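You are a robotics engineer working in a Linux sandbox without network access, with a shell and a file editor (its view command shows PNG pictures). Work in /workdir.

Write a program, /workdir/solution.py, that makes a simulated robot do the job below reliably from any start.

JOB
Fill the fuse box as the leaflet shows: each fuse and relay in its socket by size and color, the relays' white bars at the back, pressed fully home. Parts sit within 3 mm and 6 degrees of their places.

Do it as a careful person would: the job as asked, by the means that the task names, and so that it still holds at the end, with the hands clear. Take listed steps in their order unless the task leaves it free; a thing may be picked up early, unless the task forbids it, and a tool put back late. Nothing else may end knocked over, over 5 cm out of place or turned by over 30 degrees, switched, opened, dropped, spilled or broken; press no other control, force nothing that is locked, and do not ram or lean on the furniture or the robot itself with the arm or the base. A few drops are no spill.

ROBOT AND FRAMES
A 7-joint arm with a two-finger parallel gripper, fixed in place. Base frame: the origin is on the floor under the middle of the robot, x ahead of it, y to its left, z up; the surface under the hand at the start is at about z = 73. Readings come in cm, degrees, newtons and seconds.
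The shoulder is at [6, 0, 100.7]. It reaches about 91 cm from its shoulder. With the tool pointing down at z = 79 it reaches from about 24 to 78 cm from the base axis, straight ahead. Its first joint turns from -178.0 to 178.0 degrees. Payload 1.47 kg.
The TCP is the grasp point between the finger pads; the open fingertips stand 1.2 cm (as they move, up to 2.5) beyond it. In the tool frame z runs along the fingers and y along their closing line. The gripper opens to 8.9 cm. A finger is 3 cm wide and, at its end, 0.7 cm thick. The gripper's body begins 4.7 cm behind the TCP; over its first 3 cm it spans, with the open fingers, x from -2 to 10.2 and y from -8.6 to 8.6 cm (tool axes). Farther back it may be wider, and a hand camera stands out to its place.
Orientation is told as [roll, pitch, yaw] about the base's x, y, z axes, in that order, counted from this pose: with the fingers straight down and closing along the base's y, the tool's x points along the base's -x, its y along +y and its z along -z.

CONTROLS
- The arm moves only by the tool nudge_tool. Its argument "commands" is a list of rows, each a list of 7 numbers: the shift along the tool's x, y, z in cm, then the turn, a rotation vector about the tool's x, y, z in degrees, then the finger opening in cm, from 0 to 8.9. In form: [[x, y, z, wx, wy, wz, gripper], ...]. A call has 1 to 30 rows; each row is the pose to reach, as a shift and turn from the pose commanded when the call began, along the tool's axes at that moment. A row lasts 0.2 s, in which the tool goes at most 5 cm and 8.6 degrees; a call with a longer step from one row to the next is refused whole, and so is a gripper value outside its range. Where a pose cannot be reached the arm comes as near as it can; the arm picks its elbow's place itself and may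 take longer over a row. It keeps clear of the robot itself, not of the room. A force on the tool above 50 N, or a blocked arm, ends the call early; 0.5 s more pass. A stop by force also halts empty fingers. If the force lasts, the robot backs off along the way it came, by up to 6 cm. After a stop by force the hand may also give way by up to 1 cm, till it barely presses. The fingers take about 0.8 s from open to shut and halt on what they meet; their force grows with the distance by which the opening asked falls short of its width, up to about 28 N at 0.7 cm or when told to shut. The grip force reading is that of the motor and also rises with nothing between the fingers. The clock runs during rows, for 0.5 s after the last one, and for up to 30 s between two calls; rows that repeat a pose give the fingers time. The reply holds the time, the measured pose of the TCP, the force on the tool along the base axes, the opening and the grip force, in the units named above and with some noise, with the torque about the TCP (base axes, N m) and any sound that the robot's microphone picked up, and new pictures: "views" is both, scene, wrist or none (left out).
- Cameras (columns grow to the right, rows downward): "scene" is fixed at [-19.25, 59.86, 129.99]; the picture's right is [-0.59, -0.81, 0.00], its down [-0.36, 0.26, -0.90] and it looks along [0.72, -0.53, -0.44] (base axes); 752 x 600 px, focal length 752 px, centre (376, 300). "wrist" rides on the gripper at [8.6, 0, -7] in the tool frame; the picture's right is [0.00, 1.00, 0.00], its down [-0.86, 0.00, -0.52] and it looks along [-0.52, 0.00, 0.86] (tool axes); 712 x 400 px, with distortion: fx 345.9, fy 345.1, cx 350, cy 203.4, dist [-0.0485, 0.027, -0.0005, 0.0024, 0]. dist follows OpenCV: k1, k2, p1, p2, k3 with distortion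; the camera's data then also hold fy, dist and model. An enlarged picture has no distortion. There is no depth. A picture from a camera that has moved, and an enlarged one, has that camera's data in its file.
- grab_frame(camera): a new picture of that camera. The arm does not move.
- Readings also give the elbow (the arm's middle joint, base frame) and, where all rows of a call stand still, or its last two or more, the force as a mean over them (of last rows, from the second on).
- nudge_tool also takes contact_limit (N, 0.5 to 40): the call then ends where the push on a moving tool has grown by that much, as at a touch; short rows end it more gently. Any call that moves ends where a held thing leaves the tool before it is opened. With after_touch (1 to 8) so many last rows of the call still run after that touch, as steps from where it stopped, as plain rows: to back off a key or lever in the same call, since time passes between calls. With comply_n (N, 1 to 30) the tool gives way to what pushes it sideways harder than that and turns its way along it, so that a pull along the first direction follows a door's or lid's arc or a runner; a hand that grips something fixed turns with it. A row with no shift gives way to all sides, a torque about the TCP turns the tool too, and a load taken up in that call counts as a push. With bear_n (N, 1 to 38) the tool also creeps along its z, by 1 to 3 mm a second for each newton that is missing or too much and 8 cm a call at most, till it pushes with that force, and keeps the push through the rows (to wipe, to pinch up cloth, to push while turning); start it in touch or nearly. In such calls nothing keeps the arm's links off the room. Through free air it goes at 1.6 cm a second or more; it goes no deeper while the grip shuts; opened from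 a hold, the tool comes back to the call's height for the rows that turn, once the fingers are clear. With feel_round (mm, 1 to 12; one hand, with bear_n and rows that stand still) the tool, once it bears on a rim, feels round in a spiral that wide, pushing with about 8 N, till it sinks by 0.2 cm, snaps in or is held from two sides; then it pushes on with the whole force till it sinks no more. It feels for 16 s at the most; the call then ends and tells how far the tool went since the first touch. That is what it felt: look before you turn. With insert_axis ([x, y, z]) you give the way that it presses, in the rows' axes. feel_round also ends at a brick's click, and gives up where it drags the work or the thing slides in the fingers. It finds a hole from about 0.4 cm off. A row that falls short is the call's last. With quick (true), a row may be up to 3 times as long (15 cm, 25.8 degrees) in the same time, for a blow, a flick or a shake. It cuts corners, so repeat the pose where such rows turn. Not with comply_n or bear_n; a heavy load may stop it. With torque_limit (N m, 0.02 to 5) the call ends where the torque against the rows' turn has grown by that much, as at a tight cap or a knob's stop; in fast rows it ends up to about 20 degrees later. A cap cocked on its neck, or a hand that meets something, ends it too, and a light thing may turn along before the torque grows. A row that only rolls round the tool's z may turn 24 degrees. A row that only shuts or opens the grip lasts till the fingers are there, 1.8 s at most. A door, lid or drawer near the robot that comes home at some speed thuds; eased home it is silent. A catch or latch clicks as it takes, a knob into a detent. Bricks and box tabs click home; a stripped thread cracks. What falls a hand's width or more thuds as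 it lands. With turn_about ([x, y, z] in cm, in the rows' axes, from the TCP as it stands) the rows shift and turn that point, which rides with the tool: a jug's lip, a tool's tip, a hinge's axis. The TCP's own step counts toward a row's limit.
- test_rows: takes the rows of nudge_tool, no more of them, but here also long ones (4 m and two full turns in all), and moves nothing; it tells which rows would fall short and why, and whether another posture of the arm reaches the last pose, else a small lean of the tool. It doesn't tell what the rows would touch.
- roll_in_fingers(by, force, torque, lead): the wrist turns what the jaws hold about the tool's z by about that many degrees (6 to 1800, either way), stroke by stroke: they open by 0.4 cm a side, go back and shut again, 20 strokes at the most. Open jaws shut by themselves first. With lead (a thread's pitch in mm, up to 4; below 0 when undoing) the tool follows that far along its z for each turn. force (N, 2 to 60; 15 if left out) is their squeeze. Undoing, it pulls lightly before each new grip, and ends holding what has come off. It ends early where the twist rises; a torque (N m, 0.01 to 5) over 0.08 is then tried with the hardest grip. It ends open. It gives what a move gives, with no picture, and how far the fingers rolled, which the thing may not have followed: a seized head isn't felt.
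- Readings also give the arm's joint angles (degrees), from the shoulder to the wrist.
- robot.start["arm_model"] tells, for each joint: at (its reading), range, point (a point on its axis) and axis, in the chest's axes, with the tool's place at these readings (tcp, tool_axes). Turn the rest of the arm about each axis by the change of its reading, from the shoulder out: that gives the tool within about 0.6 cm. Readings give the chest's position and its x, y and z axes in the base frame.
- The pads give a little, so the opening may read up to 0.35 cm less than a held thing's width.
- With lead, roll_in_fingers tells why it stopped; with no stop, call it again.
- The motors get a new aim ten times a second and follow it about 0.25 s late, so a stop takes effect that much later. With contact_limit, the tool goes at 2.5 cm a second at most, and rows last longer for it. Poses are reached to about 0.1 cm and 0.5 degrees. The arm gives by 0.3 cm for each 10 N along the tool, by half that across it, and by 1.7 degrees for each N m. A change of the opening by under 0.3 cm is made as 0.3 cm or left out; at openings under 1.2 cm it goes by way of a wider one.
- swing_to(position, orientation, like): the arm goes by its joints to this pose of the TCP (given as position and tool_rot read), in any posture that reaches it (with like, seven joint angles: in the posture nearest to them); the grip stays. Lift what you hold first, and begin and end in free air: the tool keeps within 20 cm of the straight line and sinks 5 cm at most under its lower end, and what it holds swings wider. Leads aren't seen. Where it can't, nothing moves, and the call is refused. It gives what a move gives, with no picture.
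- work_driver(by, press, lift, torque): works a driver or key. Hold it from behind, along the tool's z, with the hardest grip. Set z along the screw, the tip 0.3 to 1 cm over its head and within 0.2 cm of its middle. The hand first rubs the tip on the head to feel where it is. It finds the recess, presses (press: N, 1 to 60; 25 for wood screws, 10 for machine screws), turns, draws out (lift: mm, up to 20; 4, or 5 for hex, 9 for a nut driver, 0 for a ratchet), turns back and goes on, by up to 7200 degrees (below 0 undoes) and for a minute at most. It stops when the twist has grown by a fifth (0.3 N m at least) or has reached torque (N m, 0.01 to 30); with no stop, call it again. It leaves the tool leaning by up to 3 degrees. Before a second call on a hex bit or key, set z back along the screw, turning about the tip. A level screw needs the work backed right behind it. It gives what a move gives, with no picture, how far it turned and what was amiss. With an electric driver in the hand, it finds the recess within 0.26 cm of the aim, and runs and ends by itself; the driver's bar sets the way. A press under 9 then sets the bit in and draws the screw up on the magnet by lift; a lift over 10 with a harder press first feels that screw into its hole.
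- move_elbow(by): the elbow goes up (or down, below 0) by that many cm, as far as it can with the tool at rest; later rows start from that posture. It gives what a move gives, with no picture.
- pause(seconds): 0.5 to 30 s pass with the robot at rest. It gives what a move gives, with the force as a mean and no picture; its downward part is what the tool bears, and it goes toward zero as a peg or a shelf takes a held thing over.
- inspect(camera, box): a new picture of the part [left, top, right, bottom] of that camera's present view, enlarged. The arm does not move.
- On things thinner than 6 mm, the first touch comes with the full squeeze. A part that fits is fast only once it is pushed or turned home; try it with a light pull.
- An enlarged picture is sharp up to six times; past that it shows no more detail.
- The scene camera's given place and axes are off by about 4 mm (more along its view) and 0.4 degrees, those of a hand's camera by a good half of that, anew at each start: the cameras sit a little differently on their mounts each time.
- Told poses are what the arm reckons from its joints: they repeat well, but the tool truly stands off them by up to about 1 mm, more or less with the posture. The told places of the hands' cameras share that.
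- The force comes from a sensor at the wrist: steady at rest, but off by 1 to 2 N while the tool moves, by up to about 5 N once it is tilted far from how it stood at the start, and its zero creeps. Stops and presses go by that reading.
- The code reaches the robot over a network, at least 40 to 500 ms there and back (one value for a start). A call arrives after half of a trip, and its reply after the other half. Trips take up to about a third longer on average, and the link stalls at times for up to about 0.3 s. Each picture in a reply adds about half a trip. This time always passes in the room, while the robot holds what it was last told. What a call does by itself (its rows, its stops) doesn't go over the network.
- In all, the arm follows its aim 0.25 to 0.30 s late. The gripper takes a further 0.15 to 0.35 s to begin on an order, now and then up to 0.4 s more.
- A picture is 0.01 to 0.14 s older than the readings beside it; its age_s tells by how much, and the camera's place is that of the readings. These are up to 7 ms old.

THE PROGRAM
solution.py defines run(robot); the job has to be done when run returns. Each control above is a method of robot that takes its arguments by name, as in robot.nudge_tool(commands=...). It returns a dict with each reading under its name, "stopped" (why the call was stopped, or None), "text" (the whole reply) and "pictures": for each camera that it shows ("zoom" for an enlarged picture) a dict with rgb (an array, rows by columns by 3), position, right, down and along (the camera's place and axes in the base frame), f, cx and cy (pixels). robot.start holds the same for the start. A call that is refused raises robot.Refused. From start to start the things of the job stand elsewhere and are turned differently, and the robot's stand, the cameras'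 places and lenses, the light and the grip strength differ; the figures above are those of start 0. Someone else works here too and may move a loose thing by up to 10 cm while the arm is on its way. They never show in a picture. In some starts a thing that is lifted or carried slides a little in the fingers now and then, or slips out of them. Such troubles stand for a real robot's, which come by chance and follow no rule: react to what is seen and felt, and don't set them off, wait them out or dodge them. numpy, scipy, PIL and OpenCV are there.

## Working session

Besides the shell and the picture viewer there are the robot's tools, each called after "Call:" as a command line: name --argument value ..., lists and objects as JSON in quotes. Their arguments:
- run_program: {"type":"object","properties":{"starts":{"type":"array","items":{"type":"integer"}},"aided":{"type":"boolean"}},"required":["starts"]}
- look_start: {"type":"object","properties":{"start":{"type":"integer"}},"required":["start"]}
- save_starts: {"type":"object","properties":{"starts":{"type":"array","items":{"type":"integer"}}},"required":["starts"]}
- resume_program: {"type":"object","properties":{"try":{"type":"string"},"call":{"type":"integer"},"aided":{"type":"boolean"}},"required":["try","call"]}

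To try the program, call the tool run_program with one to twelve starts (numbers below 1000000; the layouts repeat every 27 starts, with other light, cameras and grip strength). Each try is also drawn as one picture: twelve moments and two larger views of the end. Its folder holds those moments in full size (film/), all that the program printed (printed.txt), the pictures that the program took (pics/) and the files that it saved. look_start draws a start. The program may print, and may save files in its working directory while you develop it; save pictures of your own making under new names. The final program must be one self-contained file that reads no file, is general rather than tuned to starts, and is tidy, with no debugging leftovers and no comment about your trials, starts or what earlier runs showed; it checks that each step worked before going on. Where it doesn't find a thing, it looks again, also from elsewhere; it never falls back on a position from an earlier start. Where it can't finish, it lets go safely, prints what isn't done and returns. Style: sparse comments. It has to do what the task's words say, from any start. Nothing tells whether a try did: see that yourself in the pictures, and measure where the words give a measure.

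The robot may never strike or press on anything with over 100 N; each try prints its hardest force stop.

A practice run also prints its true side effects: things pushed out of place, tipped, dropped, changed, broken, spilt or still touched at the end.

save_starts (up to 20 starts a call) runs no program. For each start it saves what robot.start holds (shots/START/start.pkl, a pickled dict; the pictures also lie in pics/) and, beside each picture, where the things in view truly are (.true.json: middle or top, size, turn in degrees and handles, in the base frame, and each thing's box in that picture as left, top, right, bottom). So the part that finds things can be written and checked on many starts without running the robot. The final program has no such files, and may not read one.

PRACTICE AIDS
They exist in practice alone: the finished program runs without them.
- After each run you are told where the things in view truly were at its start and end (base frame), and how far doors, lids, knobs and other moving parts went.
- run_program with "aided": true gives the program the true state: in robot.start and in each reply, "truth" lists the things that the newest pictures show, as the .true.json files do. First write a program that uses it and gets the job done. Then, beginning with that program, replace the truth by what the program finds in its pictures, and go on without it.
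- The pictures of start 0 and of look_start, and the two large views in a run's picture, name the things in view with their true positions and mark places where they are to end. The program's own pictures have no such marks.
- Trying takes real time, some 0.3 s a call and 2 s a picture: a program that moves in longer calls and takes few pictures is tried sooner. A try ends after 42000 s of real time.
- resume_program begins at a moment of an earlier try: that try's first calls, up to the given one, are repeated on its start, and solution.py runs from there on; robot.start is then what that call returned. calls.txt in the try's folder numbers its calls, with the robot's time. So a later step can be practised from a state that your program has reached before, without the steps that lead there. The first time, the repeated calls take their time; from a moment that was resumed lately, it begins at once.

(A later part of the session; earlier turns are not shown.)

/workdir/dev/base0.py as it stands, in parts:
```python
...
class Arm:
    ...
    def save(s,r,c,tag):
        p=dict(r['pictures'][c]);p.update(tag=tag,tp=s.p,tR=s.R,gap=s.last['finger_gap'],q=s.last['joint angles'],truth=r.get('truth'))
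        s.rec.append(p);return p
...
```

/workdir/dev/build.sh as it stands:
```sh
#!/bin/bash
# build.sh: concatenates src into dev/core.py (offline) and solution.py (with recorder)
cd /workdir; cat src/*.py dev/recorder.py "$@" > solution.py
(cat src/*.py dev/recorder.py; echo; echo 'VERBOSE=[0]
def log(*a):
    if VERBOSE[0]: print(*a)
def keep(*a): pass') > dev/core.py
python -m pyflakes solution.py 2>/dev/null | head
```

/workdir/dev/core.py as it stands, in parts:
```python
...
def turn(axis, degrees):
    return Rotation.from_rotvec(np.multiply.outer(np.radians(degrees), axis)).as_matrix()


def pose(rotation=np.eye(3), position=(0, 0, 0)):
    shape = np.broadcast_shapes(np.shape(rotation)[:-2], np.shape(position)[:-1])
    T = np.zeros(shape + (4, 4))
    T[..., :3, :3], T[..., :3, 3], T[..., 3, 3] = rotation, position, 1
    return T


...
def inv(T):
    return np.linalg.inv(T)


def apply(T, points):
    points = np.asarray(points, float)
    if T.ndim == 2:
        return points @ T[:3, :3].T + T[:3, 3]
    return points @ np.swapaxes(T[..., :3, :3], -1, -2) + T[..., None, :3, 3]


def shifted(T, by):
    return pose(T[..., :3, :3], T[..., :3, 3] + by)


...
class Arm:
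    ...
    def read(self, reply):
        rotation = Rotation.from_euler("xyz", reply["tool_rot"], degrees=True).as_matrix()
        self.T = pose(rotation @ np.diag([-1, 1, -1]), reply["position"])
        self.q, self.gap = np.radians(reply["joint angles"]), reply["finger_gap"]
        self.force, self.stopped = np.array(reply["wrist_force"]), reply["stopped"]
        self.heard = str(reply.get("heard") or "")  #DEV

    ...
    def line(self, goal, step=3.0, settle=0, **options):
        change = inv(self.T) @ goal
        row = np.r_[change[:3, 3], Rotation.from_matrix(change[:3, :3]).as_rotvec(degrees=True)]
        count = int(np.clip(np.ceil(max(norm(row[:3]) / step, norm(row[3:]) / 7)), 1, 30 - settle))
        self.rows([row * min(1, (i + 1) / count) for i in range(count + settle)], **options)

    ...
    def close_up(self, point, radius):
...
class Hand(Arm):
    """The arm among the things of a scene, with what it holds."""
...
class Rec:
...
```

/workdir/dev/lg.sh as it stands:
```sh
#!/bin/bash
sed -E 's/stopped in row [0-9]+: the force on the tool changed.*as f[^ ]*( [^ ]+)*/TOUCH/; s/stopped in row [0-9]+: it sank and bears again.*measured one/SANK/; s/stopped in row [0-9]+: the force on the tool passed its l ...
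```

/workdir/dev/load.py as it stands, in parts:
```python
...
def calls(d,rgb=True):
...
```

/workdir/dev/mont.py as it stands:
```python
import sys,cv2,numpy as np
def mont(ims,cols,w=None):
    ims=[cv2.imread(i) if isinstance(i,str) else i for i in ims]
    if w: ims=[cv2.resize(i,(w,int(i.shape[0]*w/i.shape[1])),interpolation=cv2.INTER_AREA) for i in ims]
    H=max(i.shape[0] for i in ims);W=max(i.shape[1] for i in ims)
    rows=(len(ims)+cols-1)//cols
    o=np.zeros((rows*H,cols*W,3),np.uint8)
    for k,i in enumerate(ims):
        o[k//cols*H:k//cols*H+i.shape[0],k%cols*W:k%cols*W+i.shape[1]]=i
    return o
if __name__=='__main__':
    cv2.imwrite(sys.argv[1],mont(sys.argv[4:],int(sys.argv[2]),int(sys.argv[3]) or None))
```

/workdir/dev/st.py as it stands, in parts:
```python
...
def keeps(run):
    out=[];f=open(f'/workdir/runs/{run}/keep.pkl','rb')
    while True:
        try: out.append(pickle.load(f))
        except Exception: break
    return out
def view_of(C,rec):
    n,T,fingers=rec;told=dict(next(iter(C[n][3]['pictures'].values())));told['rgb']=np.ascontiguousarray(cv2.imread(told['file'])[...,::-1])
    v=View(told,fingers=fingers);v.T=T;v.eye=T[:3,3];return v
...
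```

```bash
cd /workdir && ls runs/017_start24 && dev/lg.sh 017_start24 200 | grep -v settle | sed -n 1,120p; cat runs/017_start24/printed.txt | head -20
```

```text
calls.pkl
calls.txt
film
film.png
keep.pkl
log.txt
pics
printed.txt
solution.py
state.pkl
sight 0.47857645 [64.44 0.13 77.23]
sight 0.48660484 [64.47 0.07 77.23]
leaflet 1.3781984075821136 [81.1 0.23 73. ] -1.636830847229292
box [64.46 0.11 77.22] 0.15595993888059598 [ 0.1 -0.06 0.29 -0.12 -0.16 0.21]
 survey 80 0 0 24 [array([ 58.2 , -27.62]), array([63.51, 28.6 ])]
 seen [48.86 38.07 73.79] 3 red cartridge fuse [48.87 38.26 73.65] [-0. 1. -0.] 0.94 34
 seen [63.37 34.61 75.59] 3 pink cartridge fuse [63.41 34.4 75.8 ] [-0. 0.01 1. ] 0.91 25
 seen [57.65 25.59 75.59] 3 blue maxi fuse [57.84 25.68 75.87] [-0. 0. 1.] 0.94 31
 seen [63.39 28.61 75.59] 3 grey large relay [63.42 28.6 76.08] [ 0.01 -0.01 1. ] 0.92 48
 seen [69.12 34.37 75.59] 3 green cartridge fuse [69.01 34.41 75.81] [0. 0. 1.] 0.96 24
 seen [57.91 19.84 75.59] 3 yellow cartridge fuse [57.85 19.87 75.78] [-0. -0.01 1. ] 0.9 25
 seen [46.66 21.31 73.79] 3 black small relay [46.6 21.5 73.79] [ 0.01 -1. -0. ] 0.89 47
 seen [46.66 21.31 73.79] 3 black small relay [46.61 21.5 73.78] [-0. -1. -0.01] 0.92 44
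 seen [65.17 15.86 73.79] 3 green cartridge fuse [65.07 15.66 73.65] [ 0.01 1. -0. ] 0.95 33
 seen [78.89 25.9 73.79] 3 black large relay [79.04 26.09 74.4 ] [-1. 0. 0.] 0.9 55
 seen [78.89 25.9 73.79] 3 black large relay [79.01 26.07 74.4 ] [-1. 0. -0.] 0.94 55
 seen [77.12 33.89 73.79] 3 black small relay [77.2 33.98 73.78] [-0.01 -1. -0. ] 0.92 47
 seen [77.12 33.89 73.79] 3 black small relay [77.18 33.95 73.78] [-0. -1. -0.01] 0.93 46
 seen [ 70.52 -19.87 73.79] 3 blue small relay [ 70.36 -19.91 73.77] [-0. -1. -0.] 0.93 45
 seen [ 58.52 -21.91 75.59] 2 yellow maxi fuse [ 58.61 -21.85 75.89] [-0. -0. 1.] 0.97 21
 seen [ 53.02 -19.17 75.59] 3 yellow maxi fuse [ 53.16 -18.58 75.85] [-0.01 -0.01 1. ] 0.93 32
 seen [ 58.29 -27.66 75.59] 3 green maxi fuse [ 58.23 -27.62 75.85] [0. 0. 1.] 0.95 31
 seen [ 52.78 -24.42 75.59] 3 orange maxi fuse [ 52.82 -24.37 75.86] [-0. -0.01 1. ] 0.96 31
 seen [ 50.56 -34.43 75.59] 3 orange maxi fuse [ 50.59 -34.55 75.97] [-0. 0. 1.] 0.95 31
 seen [ 46.08 -41.69 73.79] 3 black large relay [ 46.02 -41.36 74.4 ] [-1. 0. -0.01] 0.95 50
 seen [ 74.59 -47.61 73.79] 3 grey large relay [ 74.17 -46.36 74.4 ] [-1. 0. -0.01] 0.84 54
 seen [ 74.81 -35.86 73.79] 3 blue small relay [ 74.98 -36.31 73.79] [ 0.01 -1. -0.01] 0.93 44
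 seen [ 81.04 -28.85 73.79] 3 pink cartridge fuse [ 81.27 -28.97 73.65] [ 0. 1. -0.] 0.9 34
LAY orange maxi fuse
 pick 229 orange maxi fuse [ 50.59 -34.55 75.97] cost 7.1 width 2.9 open 4.1 skew 0 lean 50 -> 40
 hover [0.02 0.07 0.01] 0.3 0.97 9.1
 gap 2.88 [-1.2 0. 0.4]
 REFUSED 239 swing_to
 REFUSED 240 swing_to
 CLOSE 241 [ 58.92 -33.69 83.18] [2.5] [-2.7 -4.8 0.5]
 SUPPRESSED Trouble('the arm was stopped: the force on the tool passed its limit at 58 N (the readings are from after the stop); the commanded pose is now the measured one') 
 SUPPRESSED Trouble('a place is out of reach') 
LAY pink cartridge fuse
 pick 245 pink cartridge fuse [ 81.27 -28.97 73.65] cost 4.7 width 1.7 open 2.9 skew 0 lean 25 -> 25
 hover [-0.01 -0.03 0. ] 0.8 0.7 11.0
 stop [ 0.12 -0.02 3.01] [-0.5 -0.7 3.6]
 SUPPRESSED Trouble('the hand met something on its way down') 
LAY red cartridge fuse
 pick 251 red cartridge fuse [48.87 38.26 73.65] cost 2.5 width 1.7 open 2.9 skew 0 lean 0 -> 0
 hover [-0.01 -0.02 -0.02] 0.7 0.97 11.1
 gap 1.68 [0. 0.2 0.3]
 held [ 0.01 0.01 -0.01] [-0.08 0.04 0.21] 0.97 6.6 
 seen [64.46 -6.98 77.87] 3 red cartridge fuse [64.43 -6.93 77.83] [-0.01 1. -0.01] 0.93 34
LAY yellow maxi fuse
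 pick 278 yellow maxi fuse [ 58.61 -21.85 75.89] cost 8.8 width 2.9 open 4.1 skew 0 lean 30 -> 60
 hover [-0.01 0.02 -0.02] 1.1 0.16 11.9
 SUPPRESSED Trouble('the part is no longer where it was') 
LAY yellow cartridge fuse
 pick 283 yellow cartridge fuse [57.85 19.87 75.78] cost 7.6 width 1.7 open 2.9 skew 0 lean 29 -> 60
 hover [ 0.01 -0.02 0.05] 0.6 0.94 8.6
 gap 1.73 [-0.3 0.5 0.6]
 held [ 0.05 0.02 -0.02] [ 0.29 -0.03 -0.76] 0.91 9.5 
 seen [69.94 7.14 77.84] 3 yellow cartridge fuse [69.96 7.14 77.86] [ 0.01 1. -0. ] 0.93 34
LAY black small relay
 pick 308 black small relay [46.61 21.5 73.78] cost 2.1 width 2.3 open 3.5 skew 0 lean 1 -> 0
 hover [ 0.02 0.01 -0.01] 0.4 0.96 14.9
 gap 2.28 [-0.2 0.2 0.4]
 held [-0.03 -0.02 0.04] [ 0.42 -0.83 -0. ] 0.94 12.2 
 seen [58.5 0.06 77.96] 3 black small relay [58.52 0.1 77.94] [ 0. -1. -0.01] 0.9 47
LAY blue small relay
 pick 333 blue small relay [ 70.36 -19.91 73.77] cost 2.1 width 2.3 open 3.5 skew 0 lean 0 -> 0
 hover [ 0.02 -0.04 -0.04] 0.1 0.12 14.9
 SUPPRESSED Trouble('the part is no longer where it was') 
LAY black large relay
 pick 338 black large relay [ 46.02 -41.36 74.4 ] cost 8.0 width 3.7 open 4.9 skew 0 lean 45 -> 45
 hover [ 0.03 0.05 -0.12] 0.1 0.84 16.8
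 gap 3.68 [-0.8 0. 0.3]
 REFUSED 348 swing_to
 REFUSED 349 swing_to
 held [-0.04 -0.04 0.01] [-0.55 -0.21 0.03] 0.96 14.2 
 seen [58.48 7.01 78.57] 3 black large relay [58.44 7.06 78.58] [ 0. 1. -0.01] 0.92 54
LAY grey large relay
 pick 369 grey large relay [63.42 28.6 76.08] cost 4.9 width 2.8 open 4.0 skew 0 lean 65 -> 25
 hover [-0.02 -0.01 0.01] 0.1 0.94 15.2
 gap 2.81 [-1.2 0.8 0.9]
 held [-0.02 0.01 -0.15] [-0.25 0.36 0.08] 0.91 14.9 
 seen [69.89 -6.84 78.54] 3 grey large relay [69.86 -6.95 78.61] [-0. -1. -0.] 0.9 51
Not done: large relay 1 (black), large relay 2 (grey), large relay 3 (grey), large relay 4 (black), small relay 1 (blue), small relay 2 (black), small relay 3 (blue), small relay 4 (black), cartridge fuse 1 (pink), cartridge fuse 2 (green), cartridge fuse 3 (red), cartridge fuse 4 (pink), cartridge fuse 5 (yellow), cartridge fuse 6 (green), maxi fuse 1 (orange), maxi fuse 2 (yellow), maxi fuse 3 (blue), maxi fuse 4 (green), maxi fuse 5 (orange), maxi fuse 6 (yellow)
```

View /workdir/runs/017_start24/film.png

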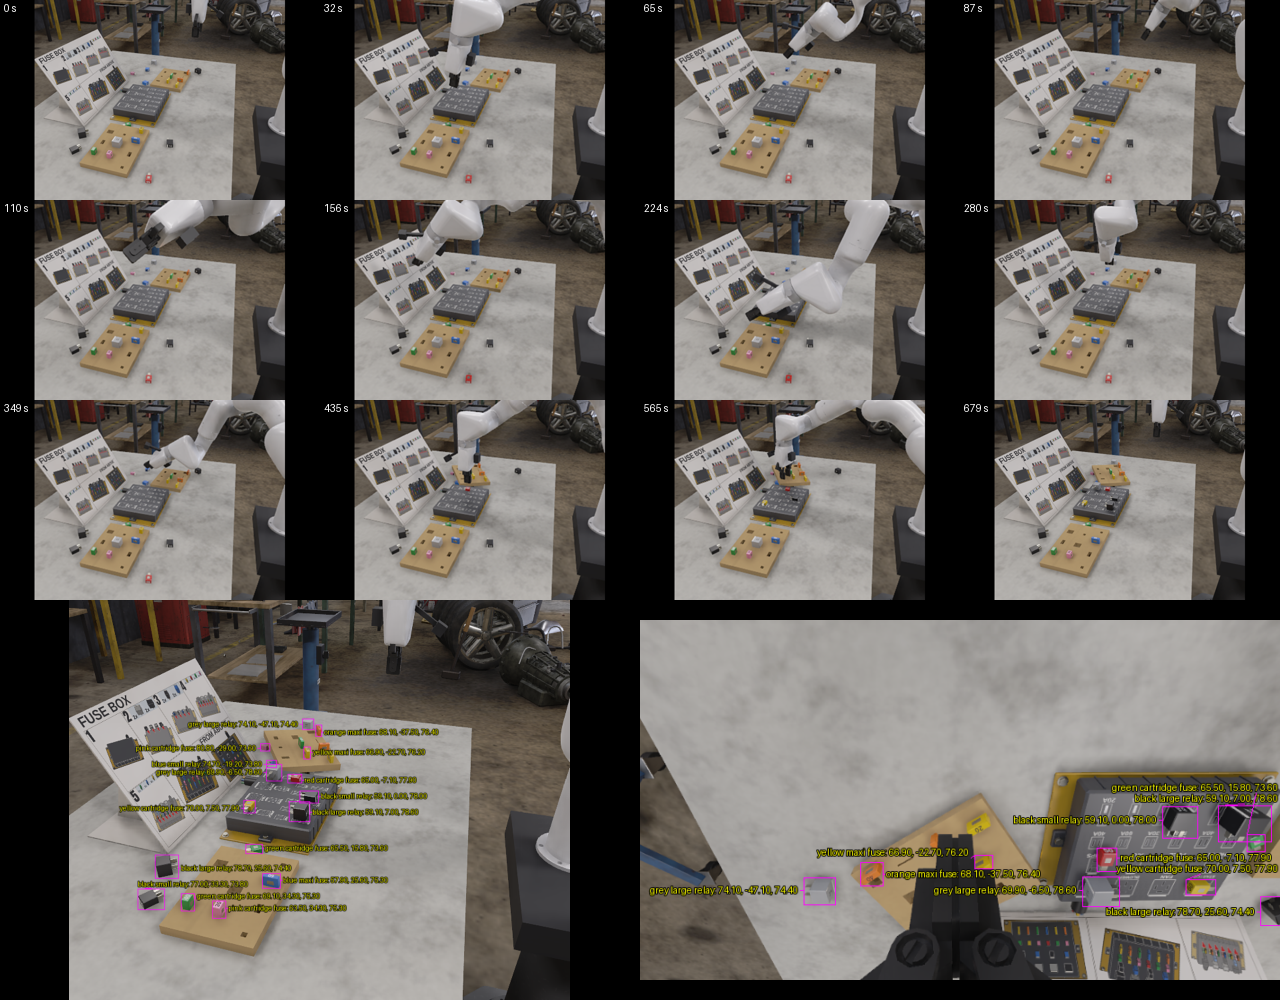

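```bash
cd /workdir/dev && cat load.py && cat > t30.py <<'E'
from st import *
np.set_printoptions(precision=1,suppress=True,linewidth=200)
C=calls('/workdir/runs/017_start24',False)
for n in range(230,246):
    _,name,k,r,_=C[n]
    if name=='swing_to': print(n,name,np.array(k['position']),np.array(k['orientation']),np.array(k['like']))
    elif name=='nudge_tool': print(n,name,len(k['commands']),np.array(k['commands'][-1]),{a:b for a,b in k.items() if a!='commands'})
    else: print(n,name)
    if 'refused' in r: print('    ',r['refused'])
    elif 'position' in r: print('    ->',r['clock'],r['position'],r['tool_rot'],r['joint angles'],r['wrist_force'],r['finger_gap'],(r['stopped'] or '')[:60], r.get('heard'))
E
python t30.py
```

```text
import sys,pickle,glob,time,os;sys.path.insert(0,'/workdir/dev')
import cv2,numpy as np
from mont import mont
np.set_printoptions(precision=2,suppress=True,linewidth=200)
def calls(d,rgb=True):
    out=[];f=open(d+'/calls.pkl','rb')
    while True:
        try: out.append(pickle.load(f))
        except Exception: break
    P=sorted((p for p in glob.glob(d+'/pics/*.png') if '/000_' not in p),key=lambda p:(int(os.path.basename(p).split('_')[0]),p));i=0
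    for n,name,k,r,tag in out[1:]:
        for c in sorted(r['pictures']):
            if i<len(P):
                r['pictures'][c]['file']=P[i]
                if rgb: r['pictures'][c]['rgb']=np.ascontiguousarray(cv2.imread(P[i])[...,::-1])
            i+=1
    return out
def save(ims,cols,w=None,name='a'): cv2.imwrite(f'/workdir/v/{name}.jpg',mont([np.ascontiguousarray(np.clip(i,0,255).astype('u1')[...,::-1]) for i in ims],cols,w),[1,92])
230 swing_to [ 48.  -34.4  85.5] [  0.   49.9 176.5] [-63.2  30.2  -0.  121.9 -86.5 -41.4  37.6]
    -> 367.2 [47.96, -34.37, 85.4] [-0.1, 49.9, 176.5] [-62.1, 30.3, -1.3, 121.8, -86.4, -42.1, 37.7] [-1.0, -0.1, -0.5] 0.0  None
231 swing_to [ 48.  -34.4  81.5] [  0.   49.9 176.5] [-62.9  35.8  -0.  123.2 -78.6 -42.2  27.4]
    -> 368.4 [48.07, -34.44, 81.48] [0.0, 50.0, 176.6] [-62.2, 36.0, -0.8, 122.7, -78.9, -42.7, 27.8] [-1.3, -0.3, -0.2] 0.0  None
232 pause
    -> 369.6 [48.05, -34.43, 81.51] [0.0, 49.9, 176.6] [-62.2, 35.9, -0.8, 122.8, -78.9, -42.7, 27.8] [-1.1, -0.2, 0.1] 0.0  None
233 nudge_tool 3 [0.  0.  0.  0.  0.  0.  4.1] {}
    -> 371.6 [48.05, -34.43, 81.5] [0.0, 49.9, 176.6] [-62.2, 35.9, -0.8, 122.8, -78.9, -42.7, 27.8] [-1.2, -0.4, -0.2] 4.07  None
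234 inspect
235 nudge_tool 11 [-3.5 -0.1  2.9 -0.1 -0.   0.1  4.1] {'contact_limit': 6}
    -> 374.8 [48.02, -34.39, 76.94] [0.0, 49.9, 176.6] [-61.6, 43.0, -1.0, 122.6, -71.3, -44.4, 18.3] [-1.1, -0.2, 0.1] 4.07  None
236 nudge_tool 3 [0. 0. 0. 0. 0. 0. 0.] {}
    -> 376.8 [48.01, -34.38, 76.95] [0.0, 50.0, 176.6] [-61.6, 43.0, -1.0, 122.6, -71.3, -44.4, 18.3] [-1.2, 0.0, 0.4] 2.88  None
237 nudge_tool 5 [ 3.5  0.  -2.9 -0.1 -0.1  0.1  0. ] {}
    -> 378.6 [48.02, -34.38, 81.33] [0.5, 49.3, 176.7] [-61.8, 35.6, -1.0, 123.3, -78.3, -41.9, 27.5] [-1.0, 0.1, -4.6] 2.92  None
238 swing_to [ 48.  -34.4  85.3] [  0.5  49.3 176.7] [-63.   29.9  -0.  122.  -86.6 -40.6  37.8]
    -> 380.4 [48.03, -34.45, 85.27] [0.3, 49.4, 176.5] [-61.8, 30.2, -1.3, 121.9, -86.2, -41.4, 37.8] [-0.8, -0.3, -4.3] 2.92  None
239 swing_to [64.5  1.1 87.8] [ -0.  -39.9 -90. ] [ 14.8  34.7   0.   88.8 -40.3  73.3 -57.3]
     it found no way there; nothing moved
240 swing_to [ 66.8 -26.7  83.5] [  37.4   -1.2 -136.7] [-23.5  32.5  -0.6 105.3 -63.3  16.   -9.7]
     it found no way there; nothing moved
241 swing_to [ 59.  -33.4  82.9] [  31.1   26.4 -151.2] [-42.6  31.3  -1.  113.6 -74.7 -12.7  14. ]
    -> 382.4 [58.92, -33.69, 83.18] [30.8, 27.6, -151.8] [-44.6, 31.6, 0.4, 112.8, -77.0, -13.1, 16.4] [-2.7, -4.8, 0.5] 2.99  None
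242 swing_to [ 66.8 -26.7  83.5] [  37.4   -1.2 -136.7] [-23.5  32.5  -0.6 105.3 -63.3  16.   -9.7]
    -> 384.0 [64.45, -33.77, 86.02] [41.0, 5.3, -144.3] [-26.7, 31.0, -6.6, 105.7, -65.4, 8.7, -2.4] [-1.8, -3.6, -1.0] 2.99 the force on the tool passed its limit at 58 N (the readings None
243 nudge_tool 27 [-1.2 -8.5  9.8  0.  -0.   0.   0. ] {'contact_limit': 6}
    -> 385.7 [64.33, -34.04, 85.39] [40.7, 6.6, -144.7] [-26.9, 31.9, -7.1, 105.5, -65.7, 7.0, -1.3] [-1.6, -2.3, -1.7] 2.99 stopped in row 4: the force on the tool changed by as much a None
244 nudge_tool 3 [0.  0.  0.  0.  0.  0.  3.5] {}
    -> 387.5 [64.34, -34.07, 85.3] [40.9, 6.0, -144.7] [-26.4, 32.0, -7.5, 105.3, -66.3, 7.4, -0.7] [-0.7, -0.3, -0.1] 3.56  None
245 nudge_tool 2 [ 0.7  0.  -5.   0.  -0.   0.   3.5] {}
    -> 388.8 [62.76, -31.19, 89.08] [40.9, 6.1, -144.7] [-25.8, 23.2, -5.4, 112.5, -64.0, 10.6, -2.9] [-0.4, -0.2, 0.1] 3.56  None
```

```bash
cd /workdir/dev && cat > t31.py <<'E'
from st import *
run='017_start24'
C=calls('/workdir/runs/'+run,False);K=keeps(run)
ims=[]
for what,recs,kn,T,share,length,col,extra in K:
    if col=='orange' and what=='seen' or what=='hover' and recs[0][0]==234:
        for r in recs: ims.append(view_of(C,r).rgb)
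save(ims,3,560)
E
python t31.py; python - <<'E'
import json
t=json.load(open(__import__('glob').glob('/workdir/shots/24/pics/*scene*.true.json')[0]))
for x in (t if isinstance(t,list) else t['things']):
    print({k:v for k,v in x.items() if k!='box'})
E
```

```text
{'name': 'black large relay', 'centre': [45.7, -41.9, 74.4], 'size': [2.8, 2.8, 3.7], 'yaw': -124.0, 'tilt': 90, 'foot_top_z': [73.0, 75.8]}
{'name': 'grey large relay', 'centre': [74.1, -47.1, 74.4], 'size': [2.8, 2.8, 3.7], 'yaw': -92.0, 'tilt': 90, 'foot_top_z': [73.0, 75.8]}
{'name': 'grey large relay', 'centre': [63.5, 28.5, 75.5], 'size': [2.8, 2.8, 3.7], 'yaw': 180.0, 'tilt': 0, 'foot_top_z': [73.7, 77.4]}
{'name': 'black large relay', 'centre': [78.7, 25.6, 74.4], 'size': [2.8, 2.8, 3.7], 'yaw': -144.0, 'tilt': 90, 'foot_top_z': [73.0, 75.8]}
{'name': 'blue small relay', 'centre': [70.8, -20.2, 73.8], 'size': [2.3, 1.6, 3.7], 'yaw': -110.0, 'tilt': 90, 'foot_top_z': [73.0, 74.5]}
{'name': 'black small relay', 'centre': [46.8, 20.9, 73.8], 'size': [2.3, 1.6, 3.7], 'yaw': -166.0, 'tilt': 90, 'foot_top_z': [73.0, 74.5]}
{'name': 'blue small relay', 'centre': [74.8, -36.0, 73.8], 'size': [2.3, 1.6, 3.7], 'yaw': 15.0, 'tilt': 90, 'foot_top_z': [73.0, 74.5]}
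{'name': 'black small relay', 'centre': [77.0, 33.3, 73.8], 'size': [2.3, 1.6, 3.7], 'yaw': 146.0, 'tilt': 90, 'foot_top_z': [73.0, 74.5]}
{'name': 'pink cartridge fuse', 'centre': [80.8, -29.0, 73.6], 'size': [1.7, 1.3, 3.1], 'yaw': 76.0, 'tilt': 90, 'foot_top_z': [73.0, 74.3]}
{'name': 'green cartridge fuse', 'centre': [69.1, 34.3, 75.3], 'size': [1.7, 1.3, 3.1], 'yaw': 90.0, 'tilt': 0, 'foot_top_z': [73.8, 76.9]}
{'name': 'red cartridge fuse', 'centre': [49.1, 37.7, 73.6], 'size': [1.7, 1.3, 3.1], 'yaw': -167.0, 'tilt': 90, 'foot_top_z': [73.0, 74.3]}
{'name': 'pink cartridge fuse', 'centre': [63.5, 34.3, 75.3], 'size': [1.7, 1.3, 3.1], 'yaw': 90.0, 'tilt': 0, 'foot_top_z': [73.8, 76.9]}
{'name': 'yellow cartridge fuse', 'centre': [57.9, 19.8, 75.3], 'size': [1.7, 1.3, 3.1], 'yaw': -90.0, 'tilt': 0, 'foot_top_z': [73.8, 76.9]}
{'name': 'green cartridge fuse', 'centre': [65.5, 15.8, 73.6], 'size': [1.7, 1.3, 3.1], 'yaw': -54.0, 'tilt': 90, 'foot_top_z': [73.0, 74.3]}
{'name': 'orange maxi fuse', 'centre': [50.6, -34.7, 75.4], 'size': [2.9, 0.9, 3.4], 'yaw': 86.0, 'tilt': 0, 'foot_top_z': [73.7, 77.1]}
{'name': 'yellow maxi fuse', 'centre': [58.6, -21.9, 75.3], 'size': [2.9, 0.9, 3.4], 'yaw': -94.0, 'tilt': 0, 'foot_top_z': [73.6, 77.0]}
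```

View /workdir/v/a.jpg

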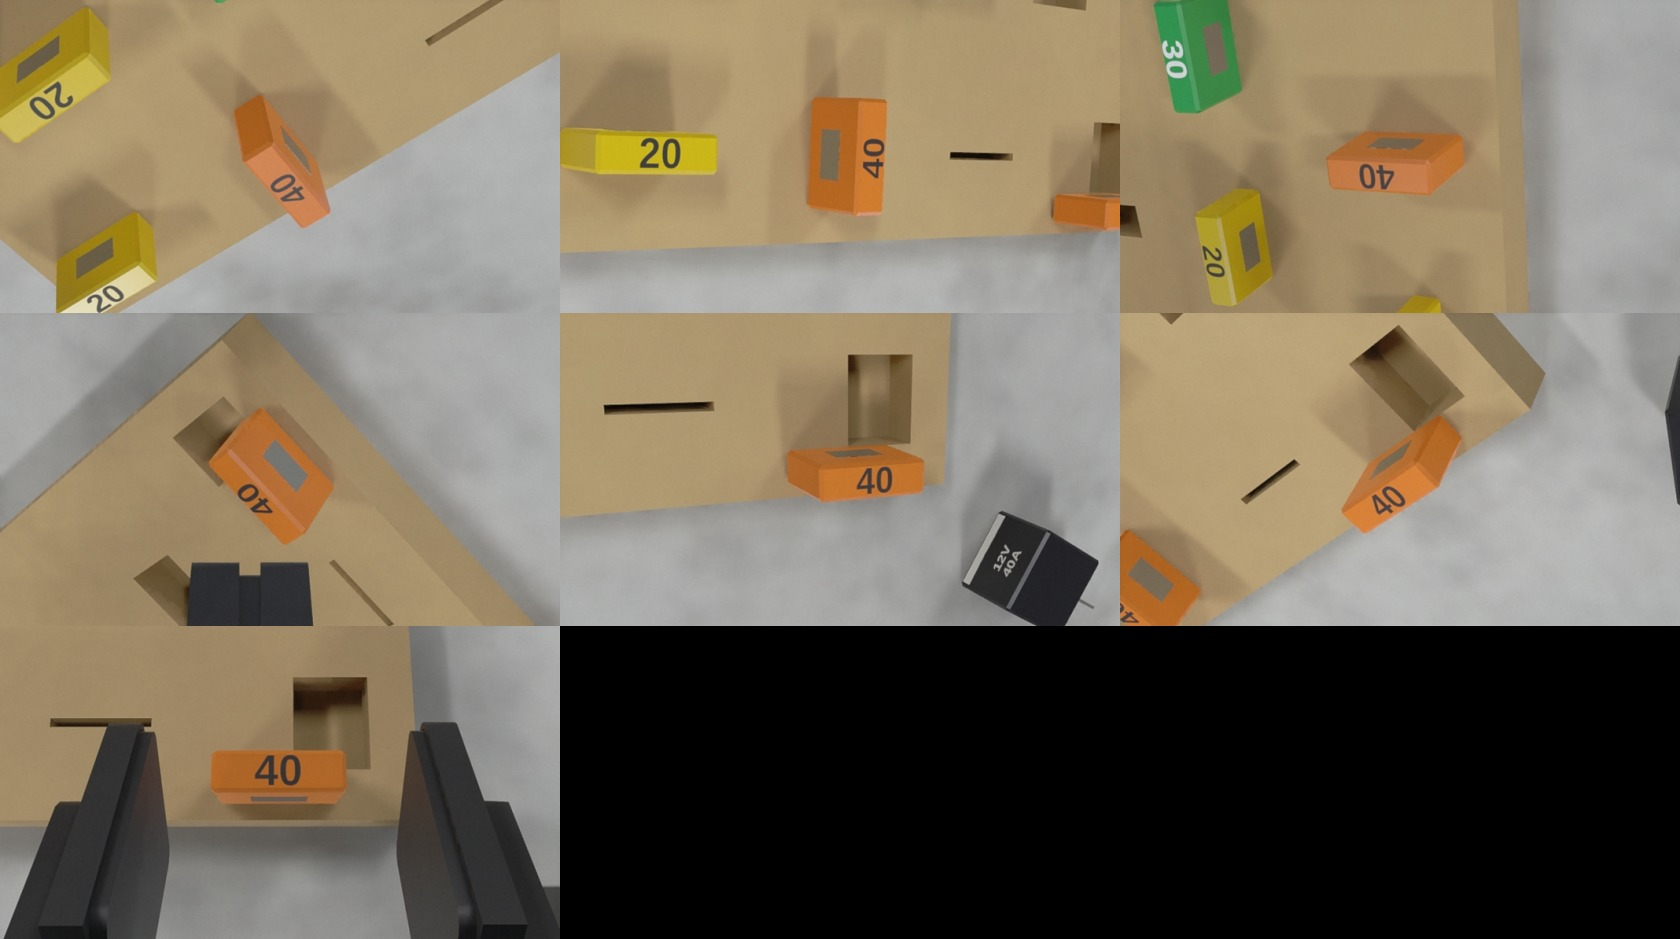

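```bash
cd /workdir/dev && python - <<'E'
import json,glob,collections
for s in range(27):
    seen={}
    for f in glob.glob(f'/workdir/shots/{s}/pics/*.true.json'):
        t=json.load(open(f))
        for x in (t if isinstance(t,list) else t['things']):
            if 'centre' in x: seen[(x['name'],tuple(x['centre']))]=x
    out=[]
    for x in seen.values():
        k=x['name'].split()[1];z=x['centre'][2];t=x.get('tilt')
        std={'large':[(75.5,0),(74.4,90)],'small':[(75.5,0),(73.8,90)],'cartridge':[(75.3,0),(73.6,90)],'maxi':[(75.3,0),(73.4,90)]}[k]
        if (z,t) not in std: out.append((x['name'],x['centre'],t,x['yaw']))
    print(s,len(seen),out)
E
cat moves.py
```

```text
0 16 []
1 16 []
2 16 [('yellow cartridge fuse', [52.7, 14.1, 74.1], 90, 12.0), ('yellow maxi fuse', [59.9, -15.5, 73.7], 87, -112.0)]
3 16 []
4 16 [('green cartridge fuse', [57.6, 14.1, 74.1], 106, 175.0)]
5 16 [('yellow maxi fuse', [59.9, -19.3, 73.8], 92, -82.0)]
6 16 [('yellow cartridge fuse', [55.4, 17.6, 74.1], 90, -97.0)]
7 16 []
8 16 []
9 16 []
10 16 []
11 16 [('black large relay', [68.6, 13.5, 74.9], 90, 92.0), ('yellow cartridge fuse', [61.6, 13.3, 74.1], 90, -73.0), ('yellow maxi fuse', [65.7, -15.1, 73.7], 93, -72.0)]
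12 16 []
13 16 []
14 16 [('yellow maxi fuse', [65.5, -22.9, 73.9], 90, 90.0)]
15 16 []
16 16 []
17 16 []
18 16 [('black small relay', [60.5, 28.2, 75.6], 1, 0.0)]
19 16 [('black large relay', [67.7, 14.8, 74.8], 97, 90.0)]
20 16 [('yellow cartridge fuse', [51.4, 40.2, 73.8], 90, 97.0)]
21 16 []
22 16 []
23 16 []
24 16 [('orange maxi fuse', [50.6, -34.7, 75.4], 0, 86.0)]
25 16 []
26 16 [('black large relay', [61.1, 9.2, 74.9], 101, 84.0)]
from load import *
# lists truth changes of things that are not near the tool
for d in sys.argv[1:]:
    C=calls('/workdir/runs/'+d,False);seen=[];pos=None
    for n,name,k,r,t in C:
        if 'position' in r: pos=np.array(r['position']);gap=r['finger_gap']
        for x in r.get('truth') or []:
            c=np.array(x['centre'])
            if not any(m==x['name'] and np.linalg.norm(c-p)<.4 for m,p in seen):
                seen.append((x['name'],c))
                if n>230 and c[2]<76.5: print(d[-7:],n,x['name'],c,'tool',pos)
```

```bash
cd /workdir/dev && cat > t32.py <<'E'
from st import *
import glob,os
# force change on lifting, per pick
for d in sorted(glob.glob('/workdir/runs/01[4-7]_start*')):
    C=calls(d,False);out=[]
    for i,(n,name,k,r,_) in enumerate(C[:-1]):
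        if name=='nudge_tool' and len(k['commands'])==3 and not np.any(k['commands']) and len(k)==1 and r.get('finger_gap',0)>0.5:
            r2=C[i+1][3]
            if C[i+1][1]=='nudge_tool' and C[i+1][2]['commands'][0][6]==0: out.append(r2['wrist_force'][2]-r['wrist_force'][2])
    print(os.path.basename(d),len(out),np.round([min(out),max(out)],1) if out else '')
E
python t32.py
```

```text
014_start1 25 [-1.3  0.3]
014_start14 0 
014_start26 27 [-1.2  0. ]
014_start6 29 [-2.6  0.2]
015_start10 134 [-2.5  0.4]
015_start12 67 [-0.9  0.1]
015_start13 34 [-0.9  0.2]
015_start14 40 [-2.1  0. ]
015_start8 33 [-2.3  0.3]
015_start9 34 [-2.  0.]
016_start15 32 [-1.   0.5]
016_start17 32 [-1.1  0. ]
016_start20 36 [-1.3  0.2]
016_start21 32 [-1.7  0.2]
016_start22 32 [-2.6  0.2]
016_start23 35 [-1.2  0. ]
017_start11 8 [-0.9  0.1]
017_start17 9 [-1.  -0.1]
017_start24 6 [-5.  -0.1]
017_start25 8 [-0.7 -0.1]
017_start7 9 [-0.7  0. ]
017_start8 9 [-0.8  0.4]
```

```bash
cd /workdir; dev/lg.sh 015_start14 170 | grep -E "yellow maxi|TROUBLE|END|survey" | head -40; ls runs | grep -E "start(18|5|14)$"; ls shots/18/pics
```

```text
 survey 72 0 0 23 [array([68.38, 18.57]), array([ 68.4 , -38.42])]
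 seen [ 53.73 -21.42 73.78] 2 yellow maxi fuse [ 53.98 -21.52 73.48] [-0. 1. -0.] 0.91 31
 seen [ 66.23 -23.93 73.78] 3 yellow maxi fuse [ 66.07 -22.82 73.96] [ 0. 1. -0.] 0.92 39
TROUBLE 276 the part slipped out of the fingers 
 survey 319 17 17 23 [array([68.38, 18.57]), array([ 68.56, -38.39])]
TROUBLE 526 the part slipped out of the fingers 
 survey 569 14 13 15 [array([68.39, 18.55]), array([ 68.47, -38.44])]
 seen [ 65.98 -24.18 73.78] 3 yellow maxi fuse [ 66.07 -22.81 73.92] [ 0.01 1. -0. ] 0.9 44
TROUBLE 795 a place is out of reach 
 survey 854 13 13 15 [array([68.38, 18.57]), array([ 68.41, -38.38])]
TROUBLE 862 a place is out of reach 
 survey 921 13 12 16 [array([68.39, 18.57]), array([ 68.53, -38.43])]
 seen [ 65.98 -24.18 73.78] 3 yellow maxi fuse [ 66.1 -22.81 73.91] [ 0.01 1. -0. ] 0.93 40
TROUBLE 939 a place is out of reach 
 survey 998 13 13 14 [array([68.39, 18.56]), array([ 68.43, -38.43])]
TROUBLE 1006 a place is out of reach 
 survey 1065 13 13 16 [array([68.38, 18.56]), array([ 68.47, -38.39])]
TROUBLE 1073 a place is out of reach 
 survey 1132 13 12 16 [array([68.39, 18.55]), array([ 68.54, -38.44])]
 seen [ 65.98 -24.18 73.78] 3 yellow maxi fuse [ 66.08 -22.82 73.91] [ 0.01 1. -0. ] 0.9 44
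TROUBLE 1169 a place is out of reach 
 survey 1228 13 13 13 [array([68.39, 18.57]), array([ 68.44, -38.43])]
TROUBLE 1236 a place is out of reach 
 survey 1295 13 13 16 [array([68.39, 18.57]), array([ 68.52, -38.42])]
TROUBLE 1444 the part slipped out of the fingers 
 survey 1487 8 7 11 [array([68.39, 18.55]), array([ 68.43, -38.44])]
 seen [ 65.98 -24.18 73.78] 3 yellow maxi fuse [ 66.04 -22.81 73.89] [-0.04 -1. -0.02] 0.88 39
 seen [ 65.34 -24.13 73.89] 3 yellow maxi fuse [ 65.35 -24.14 73.84] [ 0.29 0.96 -0. ] 0.93 46
 pick 1634 yellow maxi fuse [ 65.35 -24.14 73.84] cost 5.2 width 3.4 open 4.6 skew 0 lean 17 -> 0
 seen [43.56 16.6 73.4 ] 3 yellow maxi fuse [43.59 16.6 73.42] [ 0. 1. -0.01] 0.92 48
 pick 1661 yellow maxi fuse [43.59 16.6 73.42] cost 7.9 width 2.9 open 4.1 skew 0 lean 61 -> 30
TROUBLE 1797 the part slipped out of the fingers 
 survey 1840 2 2 4 [array([68.38, 18.56]), array([ 68.34, -38.37])]
 pick 1910 yellow maxi fuse [ 53.98 -21.52 73.48] cost 8.4 width 2.9 open 4.1 skew 0 lean 40 -> 50
010_start18
011_start14
011_start5
014_start14
015_start14
000_scene.json
000_scene.png
000_scene.true.json
000_wrist.json
000_wrist.png
000_wrist.true.json
```

```bash
cd /workdir/dev && cat > t33.py <<'E'
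from load import *
import json
ims=[]
for s,name,c in ((18,'black small relay',60.5),(5,'yellow maxi fuse',59.9),(14,'yellow maxi fuse',65.5),(4,'green cartridge fuse',57.6),(19,'black large relay',67.7),(2,'yellow maxi fuse',59.9)):
    for cam in ('scene','wrist'):
        f=glob.glob(f'/workdir/shots/{s}/pics/*{cam}*.true.json')[0];t=json.load(open(f))
        im=pickle.load(open(f'/workdir/shots/{s}/start.pkl','rb'))['pictures'][cam]['rgb']
        got=np.zeros((100,100,3))
        for x in (t if isinstance(t,list) else t['things']):
            if x['name']==name and x['centre'][0]==c:
                b=x['box'];u,v=(b[0]+b[2])/2,(b[1]+b[3])/2
                got=cv2.getRectSubPix(im,(90,90),(u,v))
        ims.append(cv2.resize(got,(360,360),interpolation=cv2.INTER_CUBIC))
save(ims,4,360)
E
python t33.py
```

```text
Traceback (most recent call last):
  File "/workdir/dev/t33.py", line 11, in <module>
    b=x['box'];u,v=(b[0]+b[2])/2,(b[1]+b[3])/2
      ~^^^^^^^
KeyError: 'box'
```

View /workdir/v/a.jpg

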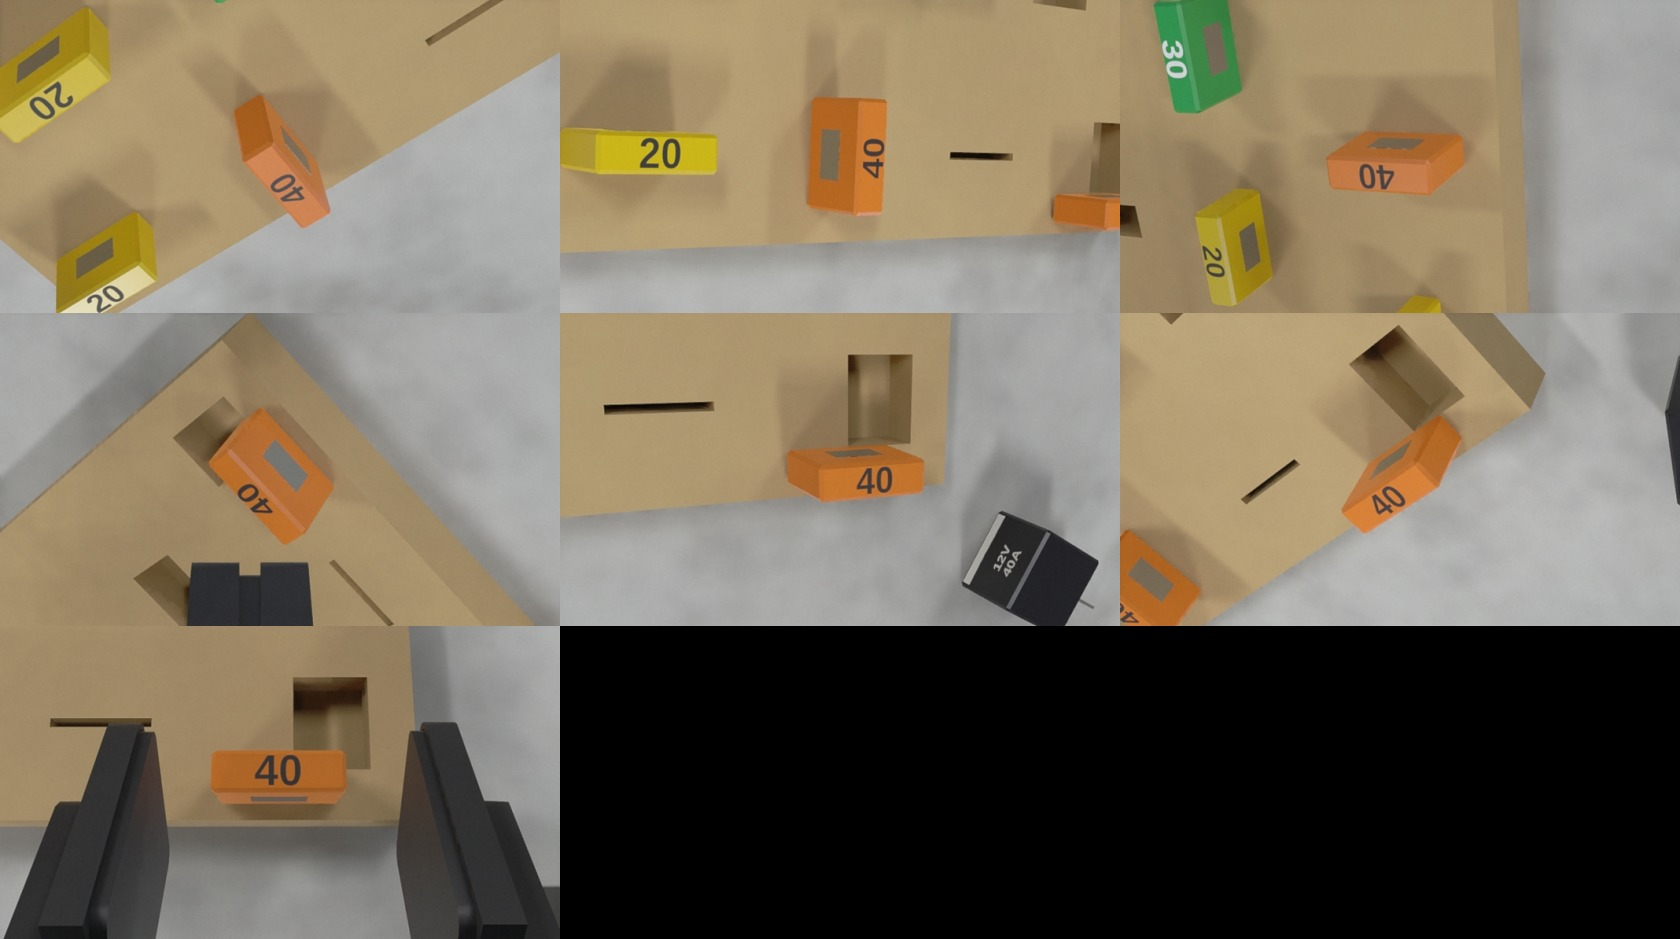

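```bash
cd /workdir && sed -n 234,239p runs/017_start24/calls.txt | cut -c1-200; cat > dev/stuck1.py <<'E'


def run(robot):
    robot = Rec(robot)
    hand = Hand(robot); hand.opening = 0
    T0 = hand.T; foot = np.array([50.6, -34.5, 74.85])
    def tell(w, pic=True):
        print(w, (hand.position - T0[:3, 3]).round(2), hand.force, robot.last.get('torque'), hand.gap, hand.stopped)
        if pic: hand.close_up(apply(hand.T @ inv(T0), foot), 4)
    tell('start')
    hand.line(shifted(T0, 1.6 * Z), step=0.4); tell('lift')
    for i in range(2):
        hand.read(robot.pause(seconds=30)); tell('wait')
    for axis in (X, Y, Z):
        for i in range(3):
            for a in (8, -8):
                R = turn(axis, a)
                hand.line(shifted(pose(R, foot - R @ foot) @ T0, 1.6 * Z)); tell(f'rock {axis} {a}', False)
        hand.line(shifted(T0, 1.6 * Z)); tell('after')
    hand.line(shifted(T0, 0.1 * Z), step=0.3, contact_limit=8); tell('down')
E
dev/build.sh dev/stuck1.py
```

```text
234 371.8 s inspect
235 374.8 s nudge_tool
236 376.8 s nudge_tool
237 378.6 s nudge_tool
238 380.4 s swing_to
239 382.4 s swing_to
```

Call:
resume_program --try "017_start24" --call 236 --aided true

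```text
start 24: the program ran to its end; ended at 476 s after 34 calls; force stops 0; side effects: w maxi is still touched; picture: runs/018_start24/film.png
truly, at the start (base frame, cm): black large relay middle [45.7, -41.9, 74.4], turned -124.0 degrees; grey large relay middle [74.1, -47.1, 74.4], turned -92.0 degrees; grey large relay middle [63.5, 28.5, 75.5], turned 180.0 degrees; black large relay middle [78.7, 25.6, 74.4], turned -144.0 degrees; blue small relay middle [70.8, -20.2, 73.8], turned -110.0 degrees; black small relay middle [46.8, 20.9, 73.8], turned -166.0 degrees; blue small relay middle [74.8, -36.0, 73.8], turned 15.0 degrees; black small relay middle [77.0, 33.3, 73.8], turned 146.0 degrees; pink cartridge fuse middle [80.8, -29.0, 73.6], turned 76.0 degrees; green cartridge fuse middle [69.1, 34.3, 75.3], turned 90.0 degrees; red cartridge fuse middle [49.1, 37.7, 73.6], turned -167.0 degrees; pink cartridge fuse middle [63.5, 34.3, 75.3], turned 90.0 degrees; yellow cartridge fuse middle [57.9, 19.8, 75.3], turned -90.0 degrees; green cartridge fuse middle [65.5, 15.8, 73.6], turned -54.0 degrees; orange maxi fuse middle [50.6, -34.7, 75.4], turned 86.0 degrees; yellow maxi fuse middle [58.6, -21.9, 75.3], turned -94.0 degrees
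truly, at the end (base frame, cm): black large relay middle [45.7, -41.9, 74.4], turned -124.0 degrees; grey large relay middle [74.1, -47.1, 74.4], turned -92.0 degrees; grey large relay middle [63.5, 28.5, 75.5], turned 180.0 degrees; black large relay middle [78.7, 25.6, 74.4], turned -144.0 degrees; blue small relay middle [70.8, -20.2, 73.8], turned -110.0 degrees; black small relay middle [46.8, 20.9, 73.8], turned -166.0 degrees; blue small relay middle [74.8, -36.0, 73.8], turned 15.0 degrees; black small relay middle [77.0, 33.3, 73.8], turned 146.0 degrees; pink cartridge fuse middle [80.8, -29.0, 73.6], turned 76.0 degrees; green cartridge fuse middle [69.1, 34.3, 75.3], turned 90.0 degrees; red cartridge fuse middle [49.1, 37.7, 73.6], turned -167.0 degrees; pink cartridge fuse middle [63.5, 34.3, 75.3], turned 90.0 degrees; yellow cartridge fuse middle [57.9, 19.8, 75.3], turned -90.0 degrees; green cartridge fuse middle [65.5, 15.8, 73.6], turned -54.0 degrees; orange maxi fuse middle [50.5, -34.7, 75.7], turned 87.0 degrees; yellow maxi fuse middle [58.4, -21.8, 75.3], turned -93.0 degrees
start [0. 0. 0.] [-1.2  0.   0.4] None 2.88 None
lift [0.07 0.07 1.54] [-0.4 -0.1 -3.3] [-0.07, 0.1, 0.0] 2.88 None
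wait [0.   0.03 1.57] [-0.7 -0.2 -2.9] [0.01, -0.05, -0.01] 2.88 None
wait [0.   0.03 1.57] [-0.5 -0.2 -2.6] [0.02, 0.0, -0.02] 2.88 None
rock [1. 0. 0.] 8 [ 0.01 -0.38  1.61] [-2.   0.2 -1.8] [-0.43, -0.05, -0.08] 2.92 None
rock [1. 0. 0.] -8 [0.01 0.22 1.67] [-0.4 -2.7  0.3] [0.29, -0.06, -0.22] 2.97 None
rock [1. 0. 0.] 8 [ 0.02 -0.12  1.45] [-0.4 -0.8 -2.2] [-0.23, 0.02, 0.01] 2.92 None
rock [1. 0. 0.] -8 [0.03 0.38 1.68] [-0.1 -0.8  0.3] [0.33, -0.11, -0.07] 2.97 None
rock [1. 0. 0.] 8 [-0.09 -0.38  1.53] [-0.1  0.1 -2.5] [-0.41, 0.01, -0.01] 2.92 None
rock [1. 0. 0.] -8 [-0.04  0.2   1.68] [-1.2 -2.7  0.1] [0.29, -0.15, -0.17] 2.97 None
after [0.01 0.11 1.48] [-0.3  0.5 -2.4] [0.02, 0.0, 0.03] 2.97 None
rock [0. 1. 0.] 8 [ 0.4  -0.03  2.01] [ 0.5  0.5 -1.2] [0.14, -0.16, -0.16] 2.92 None
rock [0. 1. 0.] -8 [-0.33 -0.11  1.23] [-0.8  0.2 -2.5] [-0.16, 0.23, -0.01] 2.88 None
rock [0. 1. 0.] 8 [0.29 0.08 1.9 ] [-0.7  0.2 -1.4] [0.13, -0.1, 0.0] 2.92 None
rock [0. 1. 0.] -8 [-0.3  -0.15  1.23] [-1.5 -0.3 -2.8] [-0.09, 0.13, 0.04] 2.92 None
rock [0. 1. 0.] 8 [0.36 0.19 1.87] [-0.8  0.4 -1.6] [0.06, -0.17, -0.04] 2.92 None
rock [0. 1. 0.] -8 [-0.22 -0.05  1.29] [-1.8 -0.6 -2.7] [-0.03, 0.09, 0.09] 2.92 None
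after [0.02 0.07 1.63] [-2.5 -1.1 -1.3] [0.14, -0.22, -0.09] 2.88 None
rock [0. 0. 1.] 8 [ 0.11 -0.4   1.58] [-0.1 -0.5 -1.8] [0.02, -0.11, -0.26] 2.88 None
rock [0. 0. 1.] -8 [-0.07  0.39  1.58] [-2.   0.6 -1.7] [0.06, 0.0, 0.25] 2.88 None
rock [0. 0. 1.] 8 [ 0.13 -0.42  1.68] [ 0.3 -0.6 -2.2] [-0.02, -0.11, -0.37] 2.88 None
rock [0. 0. 1.] -8 [-0.05  0.45  1.49] [-1.5  0.9 -1.8] [0.04, -0.05, 0.25] 2.88 None
rock [0. 0. 1.] 8 [-0.07 -0.49  1.59] [-0.7 -0.3 -2.3] [0.04, -0.1, -0.18] 2.88 None
rock [0. 0. 1.] -8 [0.13 0.58 1.6 ] [-1.3  0.9 -2.2] [0.07, -0.05, 0.2] 2.88 None
after [-0.05 -0.12  1.63] [-1.2 -1.2 -2.4] [-0.03, -0.01, -0.14] 2.88 None
down [-0.06 -0.01  0.3 ] [-4.  -0.9  4.5] [-0.02, -0.16, -0.1] 2.88 None
```

```bash
cd /workdir/dev && cat > pv.py <<'E'
from load import *
P=sorted(glob.glob(f'/workdir/runs/{sys.argv[1]}/pics/*zoom*.png'))[-int(sys.argv[2]):]
save([cv2.imread(p)[...,::-1] for p in P],int(sys.argv[3]) if len(sys.argv)>3 else 3,450)
E
python pv.py 018_start24 9
```

```text
(no output)
```

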